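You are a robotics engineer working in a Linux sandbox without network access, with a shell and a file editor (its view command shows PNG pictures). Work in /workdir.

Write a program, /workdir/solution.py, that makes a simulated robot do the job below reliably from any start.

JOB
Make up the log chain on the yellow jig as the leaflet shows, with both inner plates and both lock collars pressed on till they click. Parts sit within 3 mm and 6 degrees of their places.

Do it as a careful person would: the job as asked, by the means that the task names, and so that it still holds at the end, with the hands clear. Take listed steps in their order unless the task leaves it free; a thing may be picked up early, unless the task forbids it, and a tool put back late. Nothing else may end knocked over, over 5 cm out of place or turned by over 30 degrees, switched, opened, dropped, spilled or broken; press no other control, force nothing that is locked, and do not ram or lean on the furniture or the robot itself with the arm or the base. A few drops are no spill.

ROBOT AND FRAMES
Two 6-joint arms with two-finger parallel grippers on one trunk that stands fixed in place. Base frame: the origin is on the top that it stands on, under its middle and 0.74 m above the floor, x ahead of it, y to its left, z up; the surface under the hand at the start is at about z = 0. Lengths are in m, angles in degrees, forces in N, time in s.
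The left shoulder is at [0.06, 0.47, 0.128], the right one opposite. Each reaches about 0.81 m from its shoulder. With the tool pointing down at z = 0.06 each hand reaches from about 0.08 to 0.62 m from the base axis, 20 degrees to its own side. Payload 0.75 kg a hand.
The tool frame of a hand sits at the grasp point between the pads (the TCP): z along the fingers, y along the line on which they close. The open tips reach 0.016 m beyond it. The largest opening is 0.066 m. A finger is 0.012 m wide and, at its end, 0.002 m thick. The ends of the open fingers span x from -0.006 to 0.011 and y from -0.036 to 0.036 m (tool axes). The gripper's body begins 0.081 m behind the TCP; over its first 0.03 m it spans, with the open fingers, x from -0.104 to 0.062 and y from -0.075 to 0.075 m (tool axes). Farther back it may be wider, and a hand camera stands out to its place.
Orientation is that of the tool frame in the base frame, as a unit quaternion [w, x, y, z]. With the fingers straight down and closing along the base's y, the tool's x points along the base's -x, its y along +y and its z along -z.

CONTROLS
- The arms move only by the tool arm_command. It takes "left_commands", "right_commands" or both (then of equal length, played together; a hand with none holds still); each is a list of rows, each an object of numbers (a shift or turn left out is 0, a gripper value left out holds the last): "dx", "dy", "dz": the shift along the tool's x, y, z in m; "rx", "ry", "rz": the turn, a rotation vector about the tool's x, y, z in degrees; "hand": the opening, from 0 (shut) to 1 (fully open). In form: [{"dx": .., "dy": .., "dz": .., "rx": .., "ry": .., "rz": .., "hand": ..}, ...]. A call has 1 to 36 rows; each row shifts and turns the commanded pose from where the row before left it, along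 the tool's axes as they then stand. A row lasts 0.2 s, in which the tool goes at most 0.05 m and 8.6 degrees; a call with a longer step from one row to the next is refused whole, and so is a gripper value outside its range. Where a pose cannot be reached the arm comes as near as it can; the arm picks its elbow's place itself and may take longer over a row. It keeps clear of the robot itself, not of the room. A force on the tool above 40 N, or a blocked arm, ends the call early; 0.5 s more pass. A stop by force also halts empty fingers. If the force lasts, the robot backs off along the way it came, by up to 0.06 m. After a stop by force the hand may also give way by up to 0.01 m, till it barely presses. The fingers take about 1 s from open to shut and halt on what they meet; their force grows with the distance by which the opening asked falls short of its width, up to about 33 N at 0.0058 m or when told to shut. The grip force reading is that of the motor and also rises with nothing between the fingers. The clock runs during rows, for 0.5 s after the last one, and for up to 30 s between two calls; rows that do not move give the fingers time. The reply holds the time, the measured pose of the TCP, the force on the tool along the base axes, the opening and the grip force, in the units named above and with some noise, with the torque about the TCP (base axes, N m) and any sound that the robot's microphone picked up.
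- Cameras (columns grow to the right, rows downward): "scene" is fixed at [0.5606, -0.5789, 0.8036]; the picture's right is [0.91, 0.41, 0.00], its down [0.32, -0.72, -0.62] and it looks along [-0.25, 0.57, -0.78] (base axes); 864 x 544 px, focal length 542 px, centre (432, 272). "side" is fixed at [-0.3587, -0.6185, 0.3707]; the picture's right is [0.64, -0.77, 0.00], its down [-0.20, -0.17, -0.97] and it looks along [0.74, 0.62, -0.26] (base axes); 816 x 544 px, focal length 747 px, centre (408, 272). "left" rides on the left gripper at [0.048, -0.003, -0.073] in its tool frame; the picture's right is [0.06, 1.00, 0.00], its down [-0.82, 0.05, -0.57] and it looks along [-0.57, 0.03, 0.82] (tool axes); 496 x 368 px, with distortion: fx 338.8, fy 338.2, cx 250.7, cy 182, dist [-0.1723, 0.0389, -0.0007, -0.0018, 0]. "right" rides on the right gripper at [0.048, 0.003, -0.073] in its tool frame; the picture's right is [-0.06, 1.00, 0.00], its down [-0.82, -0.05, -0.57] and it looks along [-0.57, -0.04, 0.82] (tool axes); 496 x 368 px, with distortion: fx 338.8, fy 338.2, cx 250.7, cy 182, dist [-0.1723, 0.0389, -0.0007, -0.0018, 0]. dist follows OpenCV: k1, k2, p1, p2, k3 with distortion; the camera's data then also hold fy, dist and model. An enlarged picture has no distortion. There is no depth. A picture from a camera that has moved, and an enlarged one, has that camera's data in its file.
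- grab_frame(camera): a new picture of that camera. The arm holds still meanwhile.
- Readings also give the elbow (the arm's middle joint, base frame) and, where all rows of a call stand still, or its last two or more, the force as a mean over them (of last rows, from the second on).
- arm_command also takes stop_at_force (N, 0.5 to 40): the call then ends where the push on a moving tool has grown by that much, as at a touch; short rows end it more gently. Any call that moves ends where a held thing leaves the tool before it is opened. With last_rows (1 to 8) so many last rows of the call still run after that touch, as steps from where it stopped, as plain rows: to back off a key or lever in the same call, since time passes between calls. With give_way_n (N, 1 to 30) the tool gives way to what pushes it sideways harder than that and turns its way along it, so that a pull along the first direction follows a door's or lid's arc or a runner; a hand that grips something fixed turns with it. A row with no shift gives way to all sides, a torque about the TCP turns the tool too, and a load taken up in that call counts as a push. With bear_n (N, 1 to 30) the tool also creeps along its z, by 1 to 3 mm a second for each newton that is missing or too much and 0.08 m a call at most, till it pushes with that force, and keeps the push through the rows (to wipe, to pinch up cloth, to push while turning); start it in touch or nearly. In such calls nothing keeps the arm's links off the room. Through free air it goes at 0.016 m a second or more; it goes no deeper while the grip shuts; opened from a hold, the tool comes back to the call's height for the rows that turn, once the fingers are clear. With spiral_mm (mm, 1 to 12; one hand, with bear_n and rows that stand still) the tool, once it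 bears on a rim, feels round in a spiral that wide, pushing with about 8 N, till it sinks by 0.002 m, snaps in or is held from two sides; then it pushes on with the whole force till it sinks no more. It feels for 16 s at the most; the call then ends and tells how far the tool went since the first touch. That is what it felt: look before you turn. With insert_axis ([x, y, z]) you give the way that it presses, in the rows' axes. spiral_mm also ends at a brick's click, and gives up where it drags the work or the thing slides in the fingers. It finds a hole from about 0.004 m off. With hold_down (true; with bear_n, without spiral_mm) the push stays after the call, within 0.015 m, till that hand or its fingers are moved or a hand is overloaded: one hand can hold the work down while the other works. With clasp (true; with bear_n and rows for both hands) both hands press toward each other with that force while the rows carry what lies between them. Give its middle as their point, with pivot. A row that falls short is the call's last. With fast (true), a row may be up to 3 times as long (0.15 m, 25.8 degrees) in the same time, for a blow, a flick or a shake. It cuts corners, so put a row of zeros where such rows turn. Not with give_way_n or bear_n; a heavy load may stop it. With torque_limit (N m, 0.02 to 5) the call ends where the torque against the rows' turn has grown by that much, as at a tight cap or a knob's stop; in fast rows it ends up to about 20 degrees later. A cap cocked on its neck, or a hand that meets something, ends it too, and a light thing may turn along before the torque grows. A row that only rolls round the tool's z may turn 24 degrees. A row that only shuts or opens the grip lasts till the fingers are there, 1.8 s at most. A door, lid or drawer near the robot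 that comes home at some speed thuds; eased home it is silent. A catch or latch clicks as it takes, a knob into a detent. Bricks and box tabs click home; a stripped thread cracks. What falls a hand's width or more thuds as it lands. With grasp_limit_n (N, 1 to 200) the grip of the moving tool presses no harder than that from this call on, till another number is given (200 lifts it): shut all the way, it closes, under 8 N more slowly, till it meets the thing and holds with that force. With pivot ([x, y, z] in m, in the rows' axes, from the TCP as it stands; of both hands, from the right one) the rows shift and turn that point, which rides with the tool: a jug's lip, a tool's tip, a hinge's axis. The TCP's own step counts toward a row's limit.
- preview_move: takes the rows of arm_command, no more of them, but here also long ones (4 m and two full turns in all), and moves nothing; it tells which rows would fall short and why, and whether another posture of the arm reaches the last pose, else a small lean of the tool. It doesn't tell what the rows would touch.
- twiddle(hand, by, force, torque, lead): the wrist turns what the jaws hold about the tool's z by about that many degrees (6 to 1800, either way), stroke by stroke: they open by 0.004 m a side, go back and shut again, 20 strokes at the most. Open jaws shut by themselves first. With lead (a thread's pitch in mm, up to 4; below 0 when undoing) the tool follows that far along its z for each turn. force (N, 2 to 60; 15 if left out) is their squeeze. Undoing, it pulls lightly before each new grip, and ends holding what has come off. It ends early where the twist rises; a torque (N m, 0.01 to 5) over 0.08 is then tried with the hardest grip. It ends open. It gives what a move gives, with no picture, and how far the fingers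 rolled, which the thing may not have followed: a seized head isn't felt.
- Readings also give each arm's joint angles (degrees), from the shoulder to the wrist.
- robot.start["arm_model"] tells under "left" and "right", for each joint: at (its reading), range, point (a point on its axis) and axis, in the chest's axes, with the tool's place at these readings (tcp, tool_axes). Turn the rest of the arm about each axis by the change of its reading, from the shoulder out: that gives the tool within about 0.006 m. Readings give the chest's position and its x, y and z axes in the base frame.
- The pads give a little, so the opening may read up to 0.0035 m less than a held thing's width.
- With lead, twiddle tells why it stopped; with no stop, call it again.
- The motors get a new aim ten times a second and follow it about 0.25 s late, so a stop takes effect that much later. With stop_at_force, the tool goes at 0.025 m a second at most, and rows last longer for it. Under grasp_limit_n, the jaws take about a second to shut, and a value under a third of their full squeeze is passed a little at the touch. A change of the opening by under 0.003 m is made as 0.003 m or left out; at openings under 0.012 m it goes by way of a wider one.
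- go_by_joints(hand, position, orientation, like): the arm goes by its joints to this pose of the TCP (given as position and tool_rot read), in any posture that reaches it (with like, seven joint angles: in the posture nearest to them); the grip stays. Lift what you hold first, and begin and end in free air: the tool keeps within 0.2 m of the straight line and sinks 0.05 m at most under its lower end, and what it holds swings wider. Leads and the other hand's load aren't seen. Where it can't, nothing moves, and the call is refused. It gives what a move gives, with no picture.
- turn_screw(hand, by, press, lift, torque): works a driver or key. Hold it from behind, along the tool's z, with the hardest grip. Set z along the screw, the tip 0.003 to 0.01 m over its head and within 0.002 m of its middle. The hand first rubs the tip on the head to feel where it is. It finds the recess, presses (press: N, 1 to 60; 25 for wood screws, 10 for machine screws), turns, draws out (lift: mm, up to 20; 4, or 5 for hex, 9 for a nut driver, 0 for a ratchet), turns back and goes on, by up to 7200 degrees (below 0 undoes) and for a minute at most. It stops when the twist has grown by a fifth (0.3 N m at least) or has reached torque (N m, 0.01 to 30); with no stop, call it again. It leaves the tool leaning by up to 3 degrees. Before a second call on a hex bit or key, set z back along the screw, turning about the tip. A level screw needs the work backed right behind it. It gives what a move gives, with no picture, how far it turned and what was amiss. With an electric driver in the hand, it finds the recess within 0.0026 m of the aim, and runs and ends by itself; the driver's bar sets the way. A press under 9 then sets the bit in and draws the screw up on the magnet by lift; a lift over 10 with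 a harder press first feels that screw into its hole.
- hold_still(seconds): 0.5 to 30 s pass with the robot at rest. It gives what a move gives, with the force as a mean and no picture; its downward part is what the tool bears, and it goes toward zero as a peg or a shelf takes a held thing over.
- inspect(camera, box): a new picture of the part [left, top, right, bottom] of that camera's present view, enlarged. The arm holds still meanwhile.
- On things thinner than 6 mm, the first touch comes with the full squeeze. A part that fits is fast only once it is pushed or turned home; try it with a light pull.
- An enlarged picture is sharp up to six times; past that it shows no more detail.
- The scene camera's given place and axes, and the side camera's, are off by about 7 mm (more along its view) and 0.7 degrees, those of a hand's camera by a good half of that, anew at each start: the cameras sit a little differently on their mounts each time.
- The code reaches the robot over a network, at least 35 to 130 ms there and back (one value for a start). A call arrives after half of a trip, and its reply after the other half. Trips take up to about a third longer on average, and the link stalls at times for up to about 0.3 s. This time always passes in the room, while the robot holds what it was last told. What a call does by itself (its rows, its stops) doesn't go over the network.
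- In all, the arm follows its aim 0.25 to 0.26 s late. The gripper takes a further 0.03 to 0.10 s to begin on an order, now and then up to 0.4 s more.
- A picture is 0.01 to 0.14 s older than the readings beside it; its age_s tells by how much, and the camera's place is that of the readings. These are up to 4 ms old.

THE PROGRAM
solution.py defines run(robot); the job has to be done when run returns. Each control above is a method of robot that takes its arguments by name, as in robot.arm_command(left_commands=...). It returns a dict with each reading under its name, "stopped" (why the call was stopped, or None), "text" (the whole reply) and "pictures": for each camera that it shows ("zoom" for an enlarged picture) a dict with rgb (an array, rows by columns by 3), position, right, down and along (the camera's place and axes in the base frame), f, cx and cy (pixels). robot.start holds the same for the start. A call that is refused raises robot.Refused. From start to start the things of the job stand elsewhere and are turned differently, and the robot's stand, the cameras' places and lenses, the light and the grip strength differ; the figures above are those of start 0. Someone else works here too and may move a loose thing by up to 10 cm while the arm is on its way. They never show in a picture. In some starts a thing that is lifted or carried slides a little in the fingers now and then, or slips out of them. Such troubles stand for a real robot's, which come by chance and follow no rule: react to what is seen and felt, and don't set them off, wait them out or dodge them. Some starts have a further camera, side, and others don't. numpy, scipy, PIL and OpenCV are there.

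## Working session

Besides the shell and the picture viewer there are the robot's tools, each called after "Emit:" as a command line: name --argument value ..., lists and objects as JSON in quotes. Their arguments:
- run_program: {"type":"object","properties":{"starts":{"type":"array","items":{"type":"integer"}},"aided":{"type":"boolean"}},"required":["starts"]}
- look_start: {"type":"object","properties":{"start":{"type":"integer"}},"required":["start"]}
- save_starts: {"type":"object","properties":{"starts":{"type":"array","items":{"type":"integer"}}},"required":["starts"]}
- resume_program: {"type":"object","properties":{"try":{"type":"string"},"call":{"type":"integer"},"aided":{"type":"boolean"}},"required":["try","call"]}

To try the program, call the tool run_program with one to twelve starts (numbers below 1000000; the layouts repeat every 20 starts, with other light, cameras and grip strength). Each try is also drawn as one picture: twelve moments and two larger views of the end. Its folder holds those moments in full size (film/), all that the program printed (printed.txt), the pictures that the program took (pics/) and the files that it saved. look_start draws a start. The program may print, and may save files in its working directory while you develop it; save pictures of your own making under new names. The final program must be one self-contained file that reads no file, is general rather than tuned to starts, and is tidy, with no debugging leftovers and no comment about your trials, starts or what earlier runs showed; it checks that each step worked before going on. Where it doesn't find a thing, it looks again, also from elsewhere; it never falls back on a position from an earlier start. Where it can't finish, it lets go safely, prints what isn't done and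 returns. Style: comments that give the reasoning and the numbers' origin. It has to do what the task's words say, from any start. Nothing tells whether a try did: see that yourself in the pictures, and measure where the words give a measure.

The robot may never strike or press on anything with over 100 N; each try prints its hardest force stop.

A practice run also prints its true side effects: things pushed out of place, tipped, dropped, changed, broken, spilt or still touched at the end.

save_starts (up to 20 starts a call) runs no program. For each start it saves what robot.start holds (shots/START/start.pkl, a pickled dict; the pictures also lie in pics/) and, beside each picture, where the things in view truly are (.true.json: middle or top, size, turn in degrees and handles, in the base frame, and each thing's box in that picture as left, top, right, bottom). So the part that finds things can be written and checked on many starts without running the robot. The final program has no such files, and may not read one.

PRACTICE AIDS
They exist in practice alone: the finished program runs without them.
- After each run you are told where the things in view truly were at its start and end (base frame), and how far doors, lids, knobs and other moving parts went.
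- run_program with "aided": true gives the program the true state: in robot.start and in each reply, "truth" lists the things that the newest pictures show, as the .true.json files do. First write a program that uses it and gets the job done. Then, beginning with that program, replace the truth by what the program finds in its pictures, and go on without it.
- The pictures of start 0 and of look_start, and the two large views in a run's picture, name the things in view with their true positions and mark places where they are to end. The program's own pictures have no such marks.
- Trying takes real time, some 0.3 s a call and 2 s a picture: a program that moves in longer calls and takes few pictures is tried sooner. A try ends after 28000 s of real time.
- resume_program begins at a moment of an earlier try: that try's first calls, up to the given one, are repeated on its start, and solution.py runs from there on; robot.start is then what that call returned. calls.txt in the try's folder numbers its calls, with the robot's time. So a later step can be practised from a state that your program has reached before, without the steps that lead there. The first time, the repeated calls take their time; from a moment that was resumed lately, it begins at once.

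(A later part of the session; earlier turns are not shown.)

Emit:
run_program --starts '[333316,169,170,171,172,173,174,175,176,177,178,179]'

```text
start 333316: the program ran to its end; ended at 902 s after 569 calls; force stops 0; side effects: none; picture: runs/033_start333316/film.png
truly, at the start (base frame, m): pin link middle [0.26, 0.312, 0.029], turned 91.0 degrees; bush link middle [0.148, -0.013, 0.017], turned 31.0 degrees; chain roller middle [0.248, -0.042, 0.013], turned -48.0 degrees; chain roller middle [0.379, 0.238, 0.013], turned 21.0 degrees; brass shim middle [0.476, 0.17, 0.001], turned 5.0 degrees; bush link middle [0.482, 0.298, 0.017], turned 59.0 degrees; chain roller middle [0.198, -0.096, 0.013], turned 145.0 degrees; chain roller middle [0.468, -0.097, 0.013], turned -176.0 degrees; brass shim middle [0.188, 0.136, 0.001], turned 65.0 degrees; spur plate middle [0.534, -0.203, 0.002], turned -96.0 degrees; inner plate middle [0.306, -0.203, 0.014], turned -91.0 degrees; lock collar middle [0.413, 0.147, 0.006], turned 143.0 degrees; inner plate middle [0.381, -0.21, 0.014], turned -95.0 degrees; lock collar middle [0.449, -0.007, 0.006], turned -126.0 degrees; sanding arbor middle [0.305, -0.38, 0.061], turned -90.0 degrees; pilot drill middle [0.305, -0.44, 0.059], turned 90.0 degrees
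truly, at the end (base frame, m): pin link middle [0.354, 0.024, 0.041], turned 90.0 degrees; bush link middle [0.355, -0.042, 0.033], turned 91.0 degrees; chain roller middle [0.355, 0.123, 0.033], turned 32.0 degrees; chain roller middle [0.354, 0.058, 0.033], turned -7.0 degrees; brass shim middle [0.354, -0.008, 0.052], turned -31.0 degrees; bush link middle [0.355, 0.09, 0.033], turned 89.0 degrees; chain roller middle [0.355, -0.075, 0.033], turned 119.0 degrees; chain roller middle [0.354, -0.009, 0.033], turned -156.0 degrees; brass shim middle [0.355, 0.057, 0.052], turned 77.0 degrees; spur plate middle [0.367, 0.024, 0.055], turned -90.0 degrees; inner plate middle [0.355, -0.042, 0.049], turned -89.0 degrees; lock collar middle [0.355, 0.057, 0.063], turned 99.0 degrees; inner plate middle [0.355, 0.09, 0.049], turned -91.0 degrees; lock collar middle [0.354, -0.009, 0.063], turned -65.0 degrees; pilot drill middle [0.305, -0.44, 0.059], turned 90.0 degrees; thumb screw middle [0.305, -0.49, 0.034], turned 90.0 degrees
bush link: it isn't between the fingers
The chain is made up; both inner plates and both collars have clicked.

start 169: the program ran to its end; ended at 924 s after 723 calls; force stops 0; side effects: none; picture: runs/033_start169/film.png
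truly, at the start (base frame, m): pin link middle [0.532, 0.335, 0.029], turned 83.0 degrees; bush link middle [0.174, 0.314, 0.017], turned -70.0 degrees; chain roller middle [0.182, -0.034, 0.013], turned 25.0 degrees; chain roller middle [0.256, -0.071, 0.013], turned -149.0 degrees; brass shim middle [0.168, 0.128, 0.001], turned 40.0 degrees; bush link middle [0.446, 0.299, 0.017], turned 103.0 degrees; chain roller middle [0.499, -0.082, 0.013], turned -86.0 degrees; chain roller middle [0.461, -0.008, 0.013], turned 5.0 degrees; brass shim middle [0.233, 0.053, 0.001], turned -102.0 degrees; spur plate middle [0.439, -0.202, 0.014], turned -90.0 degrees; inner plate middle [0.257, -0.211, 0.014], turned -73.0 degrees; lock collar middle [0.505, -0.018, 0.006], turned 72.0 degrees; inner plate middle [0.333, -0.213, 0.014], turned -81.0 degrees; lock collar middle [0.429, -0.066, 0.006], turned 37.0 degrees; sanding arbor middle [0.305, -0.38, 0.061], turned -90.0 degrees; leaflet middle [0.642, 0.034, 0.133], turned -89.0 degrees
truly, at the end (base frame, m): pin link middle [0.354, 0.024, 0.041], turned 90.0 degrees; bush link middle [0.355, -0.041, 0.033], turned 91.0 degrees; chain roller middle [0.354, -0.009, 0.033], turned -18.0 degrees; chain roller middle [0.355, -0.075, 0.033], turned -148.0 degrees; brass shim middle [0.354, -0.009, 0.052], turned 57.0 degrees; bush link middle [0.355, 0.09, 0.033], turned 90.0 degrees; chain roller middle [0.354, 0.057, 0.033], turned -72.0 degrees; chain roller middle [0.355, 0.123, 0.033], turned 171.0 degrees; brass shim middle [0.355, 0.057, 0.052], turned -100.0 degrees; spur plate middle [0.366, 0.024, 0.055], turned -90.0 degrees; inner plate middle [0.355, -0.041, 0.049], turned -89.0 degrees; lock collar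 middle [0.355, 0.057, 0.063], turned 88.0 degrees; inner plate middle [0.355, 0.09, 0.049], turned -90.0 degrees; lock collar middle [0.354, -0.009, 0.063], turned 130.0 degrees; pilot drill middle [0.305, -0.44, 0.059], turned 90.0 degrees; thumb screw middle [0.305, -0.49, 0.034], turned 90.0 degrees
bush link: it isn't between the fingers
The chain is made up; both inner plates and both collars have clicked.

start 170: the program ran to its end; ended at 1152 s after 782 calls; force stops 0; side effects: none; picture: runs/033_start170/film.png
truly, at the start (base frame, m): pin link middle [0.241, 0.283, 0.029], turned 4.0 degrees; bush link middle [0.14, 0.116, 0.017], turned 11.0 degrees; chain roller middle [0.216, 0.2, 0.013], turned 56.0 degrees; chain roller middle [0.389, 0.162, 0.013], turned -109.0 degrees; brass shim middle [0.544, 0.224, 0.001], turned 59.0 degrees; bush link middle [0.309, 0.189, 0.017], turned 43.0 degrees; chain roller middle [0.179, 0.032, 0.013], turned -167.0 degrees; chain roller middle [0.402, -0.124, 0.013], turned 171.0 degrees; brass shim middle [0.384, -0.074, 0.012], turned 40.0 degrees; spur plate middle [0.43, -0.261, 0.014], turned -102.0 degrees; inner plate middle [0.166, -0.27, 0.002], turned -71.0 degrees; lock collar middle [0.391, -0.076, 0.006], turned 116.0 degrees; inner plate middle [0.193, -0.147, 0.002], turned -119.0 degrees; lock collar middle [0.376, -0.176, 0.006], turned -49.0 degrees; leaflet middle [0.589, -0.025, 0.133], turned -90.0 degrees; sanding arbor middle [0.255, -0.43, 0.061], turned -90.0 degrees
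truly, at the end (base frame, m): pin link middle [0.305, -0.026, 0.041], turned 90.0 degrees; bush link middle [0.305, -0.091, 0.033], turned -90.0 degrees; chain roller middle [0.305, 0.074, 0.033], turned 56.0 degrees; chain roller middle [0.305, 0.007, 0.033], turned -107.0 degrees; brass shim middle [0.305, 0.007, 0.052], turned 41.0 degrees; bush link middle [0.305, 0.04, 0.033], turned 90.0 degrees; chain roller middle [0.305, -0.125, 0.033], turned -117.0 degrees; chain roller middle [0.305, -0.058, 0.033], turned -160.0 degrees; brass shim middle [0.304, -0.059, 0.052], turned 120.0 degrees; spur plate middle [0.317, -0.026, 0.055], turned -90.0 degrees; inner plate middle [0.305, 0.04, 0.049], turned 90.0 degrees; lock collar middle [0.305, -0.059, 0.063], turned 129.0 degrees; inner plate middle [0.305, -0.091, 0.049], turned -90.0 degrees; lock collar middle [0.304, 0.007, 0.063], turned -128.0 degrees; sanding arbor middle [0.255, -0.43, 0.061], turned -90.0 degrees; wide washer middle [0.385, -0.45, 0.014], turned 90.0 degrees
roller: stopped in row 6 (right hand): the held thing left the tool; the commanded pose is now the measured one
The chain is made up; both inner plates and both collars have clicked.

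start 171: the program ran to its end; ended at 1023 s after 644 calls; force stops 0; side effects: none; picture: runs/033_start171/film.png
truly, at the start (base frame, m): pin link middle [0.226, 0.222, 0.029], turned 80.0 degrees; bush link middle [0.377, 0.358, 0.017], turned 64.0 degrees; chain roller middle [0.251, 0.134, 0.013], turned 80.0 degrees; chain roller middle [0.142, 0.256, 0.013], turned 31.0 degrees; brass shim middle [0.475, 0.132, 0.01], turned -14.0 degrees; bush link middle [0.457, 0.22, 0.017], turned 19.0 degrees; chain roller middle [0.42, 0.021, 0.013], turned -55.0 degrees; chain roller middle [0.246, 0.015, 0.013], turned -169.0 degrees; brass shim middle [0.352, 0.233, 0.001], turned 137.0 degrees; spur plate middle [0.447, -0.187, 0.013], turned -90.0 degrees; inner plate middle [0.216, -0.199, 0.002], turned -73.0 degrees; lock collar middle [0.506, -0.115, 0.006], turned 150.0 degrees; inner plate middle [0.369, -0.202, 0.014], turned -90.0 degrees; lock collar middle [0.394, -0.324, 0.006], turned -22.0 degrees; sanding arbor middle [0.305, -0.38, 0.061], turned -90.0 degrees; leaflet middle [0.642, 0.029, 0.133], turned -89.0 degrees
truly, at the end (base frame, m): pin link middle [0.355, 0.025, 0.041], turned 91.0 degrees; bush link middle [0.354, 0.091, 0.033], turned 89.0 degrees; chain roller middle [0.354, 0.124, 0.033], turned 94.0 degrees; chain roller middle [0.353, 0.058, 0.033], turned 46.0 degrees; brass shim middle [0.355, -0.008, 0.052], turned -29.0 degrees; bush link middle [0.355, -0.041, 0.033], turned -90.0 degrees; chain roller middle [0.355, -0.009, 0.033], turned -68.0 degrees; chain roller middle [0.355, -0.075, 0.033], turned 162.0 degrees; brass shim middle [0.354, 0.058, 0.052], turned 122.0 degrees; spur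 plate middle [0.367, 0.025, 0.055], turned -89.0 degrees; inner plate middle [0.354, 0.091, 0.049], turned -91.0 degrees; lock collar middle [0.354, 0.058, 0.063], turned 177.0 degrees; inner plate middle [0.355, -0.041, 0.049], turned -90.0 degrees; lock collar middle [0.355, -0.008, 0.063], turned -113.0 degrees; pilot drill middle [0.305, -0.44, 0.059], turned 90.0 degrees; thumb screw middle [0.305, -0.49, 0.034], turned 90.0 degrees
inner plate: it isn't where it was
The chain is made up; both inner plates and both collars have clicked.

start 172: the program ran to its end; ended at 971 s after 829 calls; force stops 0; side effects: none; picture: runs/033_start172/film.png
truly, at the start (base frame, m): pin link middle [0.223, 0.229, 0.029], turned -8.0 degrees; bush link middle [0.214, -0.024, 0.017], turned 152.0 degrees; chain roller middle [0.404, 0.419, 0.013], turned 45.0 degrees; chain roller middle [0.288, 0.118, 0.013], turned -140.0 degrees; brass shim middle [0.415, 0.26, 0.001], turned 70.0 degrees; bush link middle [0.514, 0.397, 0.017], turned 63.0 degrees; chain roller middle [0.157, -0.199, 0.013], turned -111.0 degrees; chain roller middle [0.432, 0.166, 0.013], turned 176.0 degrees; brass shim middle [0.431, 0.109, 0.001], turned 126.0 degrees; spur plate middle [0.432, -0.159, 0.014], turned -96.0 degrees; inner plate middle [0.304, -0.138, 0.012], turned -90.0 degrees; lock collar middle [0.489, 0.259, 0.006], turned 122.0 degrees; inner plate middle [0.355, -0.16, 0.014], turned -90.0 degrees; lock collar middle [0.434, -0.04, 0.006], turned -19.0 degrees; sanding arbor middle [0.305, -0.33, 0.061], turned -90.0 degrees; pilot drill middle [0.305, -0.39, 0.059], turned 90.0 degrees
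truly, at the end (base frame, m): pin link middle [0.355, 0.076, 0.041], turned 91.0 degrees; bush link middle [0.355, 0.009, 0.033], turned -90.0 degrees; chain roller middle [0.354, 0.174, 0.033], turned 3.0 degrees; chain roller middle [0.355, 0.042, 0.033], turned -124.0 degrees; brass shim middle [0.355, 0.108, 0.052], turned 55.0 degrees; bush link middle [0.355, 0.141, 0.033], turned 90.0 degrees; chain roller middle [0.355, -0.024, 0.033], turned 145.0 degrees; chain roller middle [0.355, 0.108, 0.033], turned 178.0 degrees; brass shim middle [0.356, 0.042, 0.052], turned 63.0 degrees; spur plate middle [0.367, 0.075, 0.055], turned -89.0 degrees; inner plate middle [0.355, 0.141, 0.049], turned -90.0 degrees; lock collar middle [0.355, 0.109, 0.063], turned 93.0 degrees; inner plate middle [0.355, 0.009, 0.049], turned -90.0 degrees; lock collar middle [0.356, 0.043, 0.063], turned -73.0 degrees; pilot drill middle [0.305, -0.39, 0.059], turned 90.0 degrees; thumb screw middle [0.305, -0.44, 0.034], turned 90.0 degrees
The chain is made up; both inner plates and both collars have clicked.

start 173: the program ran to its end; ended at 882 s after 679 calls; force stops 0; side effects: none; picture: runs/033_start173/film.png
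truly, at the start (base frame, m): pin link middle [0.436, 0.324, 0.029], turned 63.0 degrees; bush link middle [0.248, 0.152, 0.017], turned 95.0 degrees; chain roller middle [0.159, 0.082, 0.013], turned 86.0 degrees; chain roller middle [0.212, 0.02, 0.013], turned -59.0 degrees; brass shim middle [0.379, 0.221, 0.001], turned -40.0 degrees; bush link middle [0.125, 0.27, 0.017], turned -88.0 degrees; chain roller middle [0.13, -0.204, 0.013], turned 142.0 degrees; chain roller middle [0.208, -0.068, 0.013], turned -96.0 degrees; brass shim middle [0.272, -0.078, 0.001], turned -81.0 degrees; spur plate middle [0.454, -0.205, 0.014], turned -87.0 degrees; inner plate middle [0.247, -0.233, 0.013], turned -95.0 degrees; lock collar middle [0.421, 0.003, 0.006], turned -17.0 degrees; inner plate middle [0.386, -0.209, 0.014], turned -96.0 degrees; lock collar middle [0.445, -0.06, 0.006], turned 145.0 degrees; sanding arbor middle [0.305, -0.38, 0.061], turned -90.0 degrees; leaflet middle [0.618, -0.105, 0.133], turned -96.0 degrees
truly, at the end (base frame, m): pin link middle [0.354, 0.026, 0.041], turned 90.0 degrees; bush link middle [0.355, 0.092, 0.033], turned 90.0 degrees; chain roller middle [0.355, 0.124, 0.033], turned 88.0 degrees; chain roller middle [0.356, -0.074, 0.033], turned -69.0 degrees; brass shim middle [0.354, 0.059, 0.052], turned -42.0 degrees; bush link middle [0.355, -0.04, 0.033], turned 91.0 degrees; chain roller middle [0.355, 0.058, 0.033], turned -64.0 degrees; chain roller middle [0.354, -0.008, 0.033], turned -110.0 degrees; brass shim middle [0.354, -0.008, 0.052], turned -91.0 degrees; spur plate middle [0.366, 0.026, 0.055], turned -90.0 degrees; inner plate middle [0.355, 0.092, 0.049], turned -90.0 degrees; lock collar middle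 [0.354, 0.059, 0.063], turned -166.0 degrees; inner plate middle [0.355, -0.04, 0.049], turned -89.0 degrees; lock collar middle [0.354, -0.007, 0.063], turned 159.0 degrees; pilot drill middle [0.305, -0.44, 0.059], turned 90.0 degrees; thumb screw middle [0.305, -0.49, 0.034], turned 90.0 degrees
The chain is made up; both inner plates and both collars have clicked.

start 174: the program ran to its end; ended at 1025 s after 647 calls; force stops 0; side effects: none; picture: runs/033_start174/film.png
truly, at the start (base frame, m): pin link middle [0.205, 0.384, 0.029], turned 133.0 degrees; bush link middle [0.376, 0.386, 0.017], turned 60.0 degrees; chain roller middle [0.117, 0.163, 0.013], turned 54.0 degrees; chain roller middle [0.238, 0.304, 0.013], turned 101.0 degrees; brass shim middle [0.201, -0.002, 0.001], turned 1.0 degrees; bush link middle [0.5, 0.358, 0.017], turned 78.0 degrees; chain roller middle [0.355, 0.126, 0.013], turned -50.0 degrees; chain roller middle [0.337, 0.275, 0.013], turned 75.0 degrees; brass shim middle [0.343, -0.206, 0.007], turned -6.0 degrees; spur plate middle [0.438, -0.171, 0.014], turned -96.0 degrees; inner plate middle [0.176, -0.106, 0.002], turned -82.0 degrees; lock collar middle [0.449, 0.107, 0.006], turned -161.0 degrees; inner plate middle [0.279, -0.156, 0.014], turned -92.0 degrees; lock collar middle [0.303, -0.274, 0.006], turned -170.0 degrees; leaflet middle [0.595, 0.067, 0.133], turned -89.0 degrees; sanding arbor middle [0.255, -0.33, 0.061], turned -90.0 degrees
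truly, at the end (base frame, m): pin link middle [0.305, 0.075, 0.041], turned 90.0 degrees; bush link middle [0.305, 0.141, 0.033], turned 89.0 degrees; chain roller middle [0.305, -0.024, 0.033], turned 130.0 degrees; chain roller middle [0.304, 0.108, 0.033], turned 86.0 degrees; brass shim middle [0.305, 0.042, 0.052], turned 14.0 degrees; bush link middle [0.305, 0.009, 0.033], turned 90.0 degrees; chain roller middle [0.305, 0.174, 0.033], turned -65.0 degrees; chain roller middle [0.304, 0.042, 0.033], turned 57.0 degrees; brass shim middle [0.305, 0.108, 0.052], turned 13.0 degrees; spur plate middle [0.317, 0.075, 0.055], turned -90.0 degrees; inner plate middle [0.305, 0.141, 0.049], turned -91.0 degrees; lock collar middle [0.305, 0.108, 0.063], turned 154.0 degrees; inner plate middle [0.305, 0.009, 0.049], turned -90.0 degrees; lock collar middle [0.305, 0.042, 0.063], turned 83.0 degrees; pilot drill middle [0.255, -0.39, 0.059], turned 90.0 degrees; thumb screw middle [0.255, -0.44, 0.034], turned 90.0 degrees
The chain is made up; both inner plates and both collars have clicked.

start 175: the program ran to its end; ended at 1011 s after 711 calls; force stops 0; side effects: none; picture: runs/033_start175/film.png
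truly, at the start (base frame, m): pin link middle [0.453, 0.38, 0.029], turned 6.0 degrees; bush link middle [0.087, 0.289, 0.017], turned 34.0 degrees; chain roller middle [0.435, 0.145, 0.013], turned -114.0 degrees; chain roller middle [0.284, 0.07, 0.013], turned 75.0 degrees; brass shim middle [0.465, -0.072, 0.001], turned -3.0 degrees; bush link middle [0.226, 0.224, 0.017], turned 76.0 degrees; chain roller middle [0.197, -0.166, 0.013], turned -113.0 degrees; chain roller middle [0.16, 0.116, 0.013], turned -169.0 degrees; brass shim middle [0.461, 0.267, 0.001], turned -23.0 degrees; spur plate middle [0.445, -0.249, 0.014], turned -88.0 degrees; inner plate middle [0.274, -0.204, 0.014], turned -91.0 degrees; lock collar middle [0.376, 0.242, 0.006], turned -158.0 degrees; inner plate middle [0.355, -0.21, 0.014], turned -90.0 degrees; lock collar middle [0.345, -0.224, 0.006], turned 104.0 degrees; sanding arbor middle [0.305, -0.38, 0.061], turned -90.0 degrees; leaflet middle [0.645, 0.069, 0.133], turned -90.0 degrees
truly, at the end (base frame, m): pin link middle [0.354, 0.025, 0.041], turned 90.0 degrees; bush link middle [0.354, -0.041, 0.033], turned 91.0 degrees; chain roller middle [0.354, 0.124, 0.033], turned -113.0 degrees; chain roller middle [0.354, 0.058, 0.033], turned 78.0 degrees; brass shim middle [0.355, -0.008, 0.052], turned 15.0 degrees; bush link middle [0.354, 0.091, 0.033], turned 89.0 degrees; chain roller middle [0.355, -0.075, 0.033], turned -125.0 degrees; chain roller middle [0.354, -0.008, 0.033], turned -137.0 degrees; brass shim middle [0.354, 0.057, 0.052], turned -51.0 degrees; spur plate middle [0.366, 0.025, 0.055], turned -90.0 degrees; inner plate middle [0.354, -0.041, 0.049], turned -89.0 degrees; lock collar middle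 [0.354, 0.058, 0.063], turned 173.0 degrees; inner plate middle [0.354, 0.091, 0.049], turned -91.0 degrees; lock collar middle [0.354, -0.008, 0.063], turned -46.0 degrees; pilot drill middle [0.305, -0.44, 0.059], turned 90.0 degrees; thumb screw middle [0.305, -0.49, 0.034], turned 90.0 degrees
roller: stopped in row 8 (right hand): the held thing left the tool; the commanded pose is now the measured one
The chain is made up; both inner plates and both collars have clicked.

start 176: the program ran to its end; ended at 992 s after 559 calls; force stops 0; side effects: none; picture: runs/033_start176/film.png
truly, at the start (base frame, m): pin link middle [0.26, 0.312, 0.029], turned 91.0 degrees; bush link middle [0.148, -0.013, 0.017], turned 31.0 degrees; chain roller middle [0.248, -0.042, 0.013], turned -48.0 degrees; chain roller middle [0.379, 0.238, 0.013], turned 21.0 degrees; brass shim middle [0.476, 0.17, 0.001], turned 5.0 degrees; bush link middle [0.482, 0.298, 0.017], turned 59.0 degrees; chain roller middle [0.198, -0.096, 0.013], turned 145.0 degrees; chain roller middle [0.468, -0.096, 0.013], turned -176.0 degrees; brass shim middle [0.188, 0.136, 0.001], turned 65.0 degrees; spur plate middle [0.534, -0.202, 0.002], turned -96.0 degrees; inner plate middle [0.306, -0.203, 0.014], turned -91.0 degrees; lock collar middle [0.413, 0.147, 0.006], turned 143.0 degrees; inner plate middle [0.381, -0.21, 0.014], turned -95.0 degrees; lock collar middle [0.449, -0.007, 0.006], turned -126.0 degrees; sanding arbor middle [0.305, -0.38, 0.061], turned -90.0 degrees; pilot drill middle [0.305, -0.44, 0.059], turned 90.0 degrees
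truly, at the end (base frame, m): pin link middle [0.355, 0.025, 0.041], turned 91.0 degrees; bush link middle [0.355, -0.041, 0.033], turned 90.0 degrees; chain roller middle [0.356, -0.074, 0.033], turned -61.0 degrees; chain roller middle [0.355, 0.058, 0.033], turned 5.0 degrees; brass shim middle [0.355, -0.008, 0.052], turned -29.0 degrees; bush link middle [0.355, 0.091, 0.033], turned 90.0 degrees; chain roller middle [0.354, 0.124, 0.033], turned -150.0 degrees; chain roller middle [0.356, -0.008, 0.033], turned -160.0 degrees; brass shim middle [0.355, 0.058, 0.052], turned 71.0 degrees; spur plate middle [0.367, 0.025, 0.055], turned -89.0 degrees; inner plate middle [0.355, -0.041, 0.049], turned -90.0 degrees; lock collar middle [0.355, 0.058, 0.063], turned 100.0 degrees; inner plate middle [0.355, 0.091, 0.049], turned -90.0 degrees; lock collar middle [0.355, -0.008, 0.063], turned -81.0 degrees; pilot drill middle [0.305, -0.44, 0.059], turned 90.0 degrees; thumb screw middle [0.305, -0.49, 0.034], turned 90.0 degrees
The chain is made up; both inner plates and both collars have clicked.

start 177: the program ran to its end; ended at 922 s after 674 calls; force stops 0; side effects: none; picture: runs/033_start177/film.png
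truly, at the start (base frame, m): pin link middle [0.153, -0.005, 0.029], turned 93.0 degrees; bush link middle [0.129, 0.122, 0.017], turned -131.0 degrees; chain roller middle [0.431, -0.07, 0.013], turned 69.0 degrees; chain roller middle [0.47, 0.224, 0.013], turned -70.0 degrees; brass shim middle [0.323, 0.095, 0.013], turned 142.0 degrees; bush link middle [0.255, -0.023, 0.017], turned 109.0 degrees; chain roller middle [0.266, -0.114, 0.013], turned -11.0 degrees; chain roller middle [0.116, -0.154, 0.013], turned 125.0 degrees; brass shim middle [0.327, 0.175, 0.001], turned -99.0 degrees; spur plate middle [0.458, -0.172, 0.014], turned -90.0 degrees; inner plate middle [0.305, -0.204, 0.014], turned -89.0 degrees; lock collar middle [0.484, -0.031, 0.006], turned -6.0 degrees; inner plate middle [0.362, -0.246, 0.014], turned -90.0 degrees; lock collar middle [0.553, -0.274, 0.006], turned 99.0 degrees; sanding arbor middle [0.305, -0.38, 0.061], turned -90.0 degrees; leaflet middle [0.639, 0.025, 0.133], turned -90.0 degrees
truly, at the end (base frame, m): pin link middle [0.355, 0.025, 0.041], turned 91.0 degrees; bush link middle [0.355, -0.041, 0.033], turned -91.0 degrees; chain roller middle [0.356, -0.008, 0.033], turned 82.0 degrees; chain roller middle [0.354, 0.124, 0.033], turned -85.0 degrees; brass shim middle [0.355, -0.008, 0.052], turned 126.0 degrees; bush link middle [0.354, 0.091, 0.033], turned -90.0 degrees; chain roller middle [0.355, -0.074, 0.033], turned -23.0 degrees; chain roller middle [0.354, 0.057, 0.033], turned 83.0 degrees; brass shim middle [0.354, 0.058, 0.052], turned -85.0 degrees; spur plate middle [0.367, 0.026, 0.055], turned -89.0 degrees; inner plate middle [0.355, -0.041, 0.049], turned -90.0 degrees; lock collar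 middle [0.354, 0.058, 0.063], turned 23.0 degrees; inner plate middle [0.354, 0.091, 0.049], turned -90.0 degrees; lock collar middle [0.355, -0.008, 0.063], turned 37.0 degrees; pilot drill middle [0.305, -0.44, 0.059], turned 90.0 degrees; thumb screw middle [0.305, -0.49, 0.034], turned 90.0 degrees
roller: stopped in row 6 (right hand): the held thing left the tool; the commanded pose is now the measured one
shim: it can't be taken where it lies
spur plate: it isn't between the fingers
The chain is made up; both inner plates and both collars have clicked.

start 178: the program ran to its end; ended at 977 s after 641 calls; force stops 0; side effects: none; picture: runs/033_start178/film.png
truly, at the start (base frame, m): pin link middle [0.157, 0.132, 0.029], turned 54.0 degrees; bush link middle [0.208, 0.347, 0.017], turned -135.0 degrees; chain roller middle [0.279, 0.193, 0.013], turned -154.0 degrees; chain roller middle [0.447, 0.242, 0.013], turned -23.0 degrees; brass shim middle [0.288, -0.064, 0.001], turned 86.0 degrees; bush link middle [0.361, 0.322, 0.017], turned -96.0 degrees; chain roller middle [0.202, 0.237, 0.013], turned 94.0 degrees; chain roller middle [0.406, 0.166, 0.013], turned 97.0 degrees; brass shim middle [0.434, 0.351, 0.001], turned 11.0 degrees; spur plate middle [0.463, -0.212, 0.014], turned -95.0 degrees; inner plate middle [0.233, -0.221, 0.01], turned -70.0 degrees; lock collar middle [0.346, 0.229, 0.006], turned -66.0 degrees; inner plate middle [0.342, -0.184, 0.013], turned -90.0 degrees; lock collar middle [0.44, -0.027, 0.006], turned 147.0 degrees; sanding arbor middle [0.305, -0.38, 0.061], turned -90.0 degrees; leaflet middle [0.626, 0.042, 0.133], turned -88.0 degrees
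truly, at the end (base frame, m): pin link middle [0.355, 0.024, 0.041], turned 90.0 degrees; bush link middle [0.355, -0.041, 0.033], turned 90.0 degrees; chain roller middle [0.354, -0.008, 0.033], turned -149.0 degrees; chain roller middle [0.354, -0.074, 0.033], turned 163.0 degrees; brass shim middle [0.355, -0.008, 0.052], turned -102.0 degrees; bush link middle [0.355, 0.091, 0.033], turned -91.0 degrees; chain roller middle [0.354, 0.058, 0.033], turned 92.0 degrees; chain roller middle [0.355, 0.124, 0.033], turned 82.0 degrees; brass shim middle [0.354, 0.058, 0.052], turned -34.0 degrees; spur plate middle [0.366, 0.024, 0.055], turned -90.0 degrees; inner plate middle [0.355, -0.041, 0.049], turned -89.0 degrees; lock collar middle [0.355, 0.057, 0.063], turned -81.0 degrees; inner plate middle [0.355, 0.091, 0.049], turned -90.0 degrees; lock collar middle [0.354, -0.009, 0.063], turned 159.0 degrees; pilot drill middle [0.305, -0.44, 0.059], turned 90.0 degrees; thumb screw middle [0.305, -0.49, 0.034], turned 90.0 degrees
The chain is made up; both inner plates and both collars have clicked.

start 179: the program ran to its end; ended at 876 s after 635 calls; force stops 0; side effects: none; picture: runs/033_start179/film.png
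truly, at the start (base frame, m): pin link middle [0.389, 0.244, 0.029], turned 52.0 degrees; bush link middle [0.237, 0.201, 0.017], turned -14.0 degrees; chain roller middle [0.354, 0.164, 0.013], turned -6.0 degrees; chain roller middle [0.276, -0.059, 0.013], turned 150.0 degrees; brass shim middle [0.447, -0.177, 0.001], turned 108.0 degrees; bush link middle [0.432, 0.098, 0.017], turned -88.0 degrees; chain roller middle [0.505, -0.037, 0.013], turned 177.0 degrees; chain roller middle [0.221, -0.111, 0.013], turned 50.0 degrees; brass shim middle [0.311, 0.064, 0.008], turned -86.0 degrees; spur plate middle [0.46, -0.264, 0.014], turned -85.0 degrees; inner plate middle [0.252, -0.26, 0.009], turned -90.0 degrees; lock collar middle [0.466, 0.224, 0.006], turned -158.0 degrees; inner plate middle [0.364, -0.265, 0.014], turned -90.0 degrees; lock collar middle [0.45, -0.116, 0.006], turned -136.0 degrees; sanding arbor middle [0.305, -0.43, 0.061], turned -90.0 degrees; pilot drill middle [0.305, -0.49, 0.059], turned 90.0 degrees
truly, at the end (base frame, m): pin link middle [0.355, -0.025, 0.041], turned -89.0 degrees; bush link middle [0.356, -0.09, 0.033], turned -90.0 degrees; chain roller middle [0.354, 0.074, 0.033], turned -22.0 degrees; chain roller middle [0.356, -0.124, 0.033], turned 136.0 degrees; brass shim middle [0.356, -0.057, 0.052], turned 126.0 degrees; bush link middle [0.355, 0.041, 0.033], turned 90.0 degrees; chain roller middle [0.354, 0.008, 0.033], turned -167.0 degrees; chain roller middle [0.356, -0.058, 0.033], turned 38.0 degrees; brass shim middle [0.354, 0.008, 0.052], turned 28.0 degrees; spur plate middle [0.367, -0.024, 0.055], turned -89.0 degrees; inner plate middle [0.356, -0.09, 0.049], turned -90.0 degrees; lock collar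 middle [0.354, 0.008, 0.063], turned 174.0 degrees; inner plate middle [0.355, 0.041, 0.049], turned 90.0 degrees; lock collar middle [0.356, -0.058, 0.063], turned -121.0 degrees; pilot drill middle [0.305, -0.49, 0.059], turned 90.0 degrees; sanding arbor middle [0.305, -0.43, 0.061], turned -90.0 degrees
The chain is made up; both inner plates and both collars have clicked.
```

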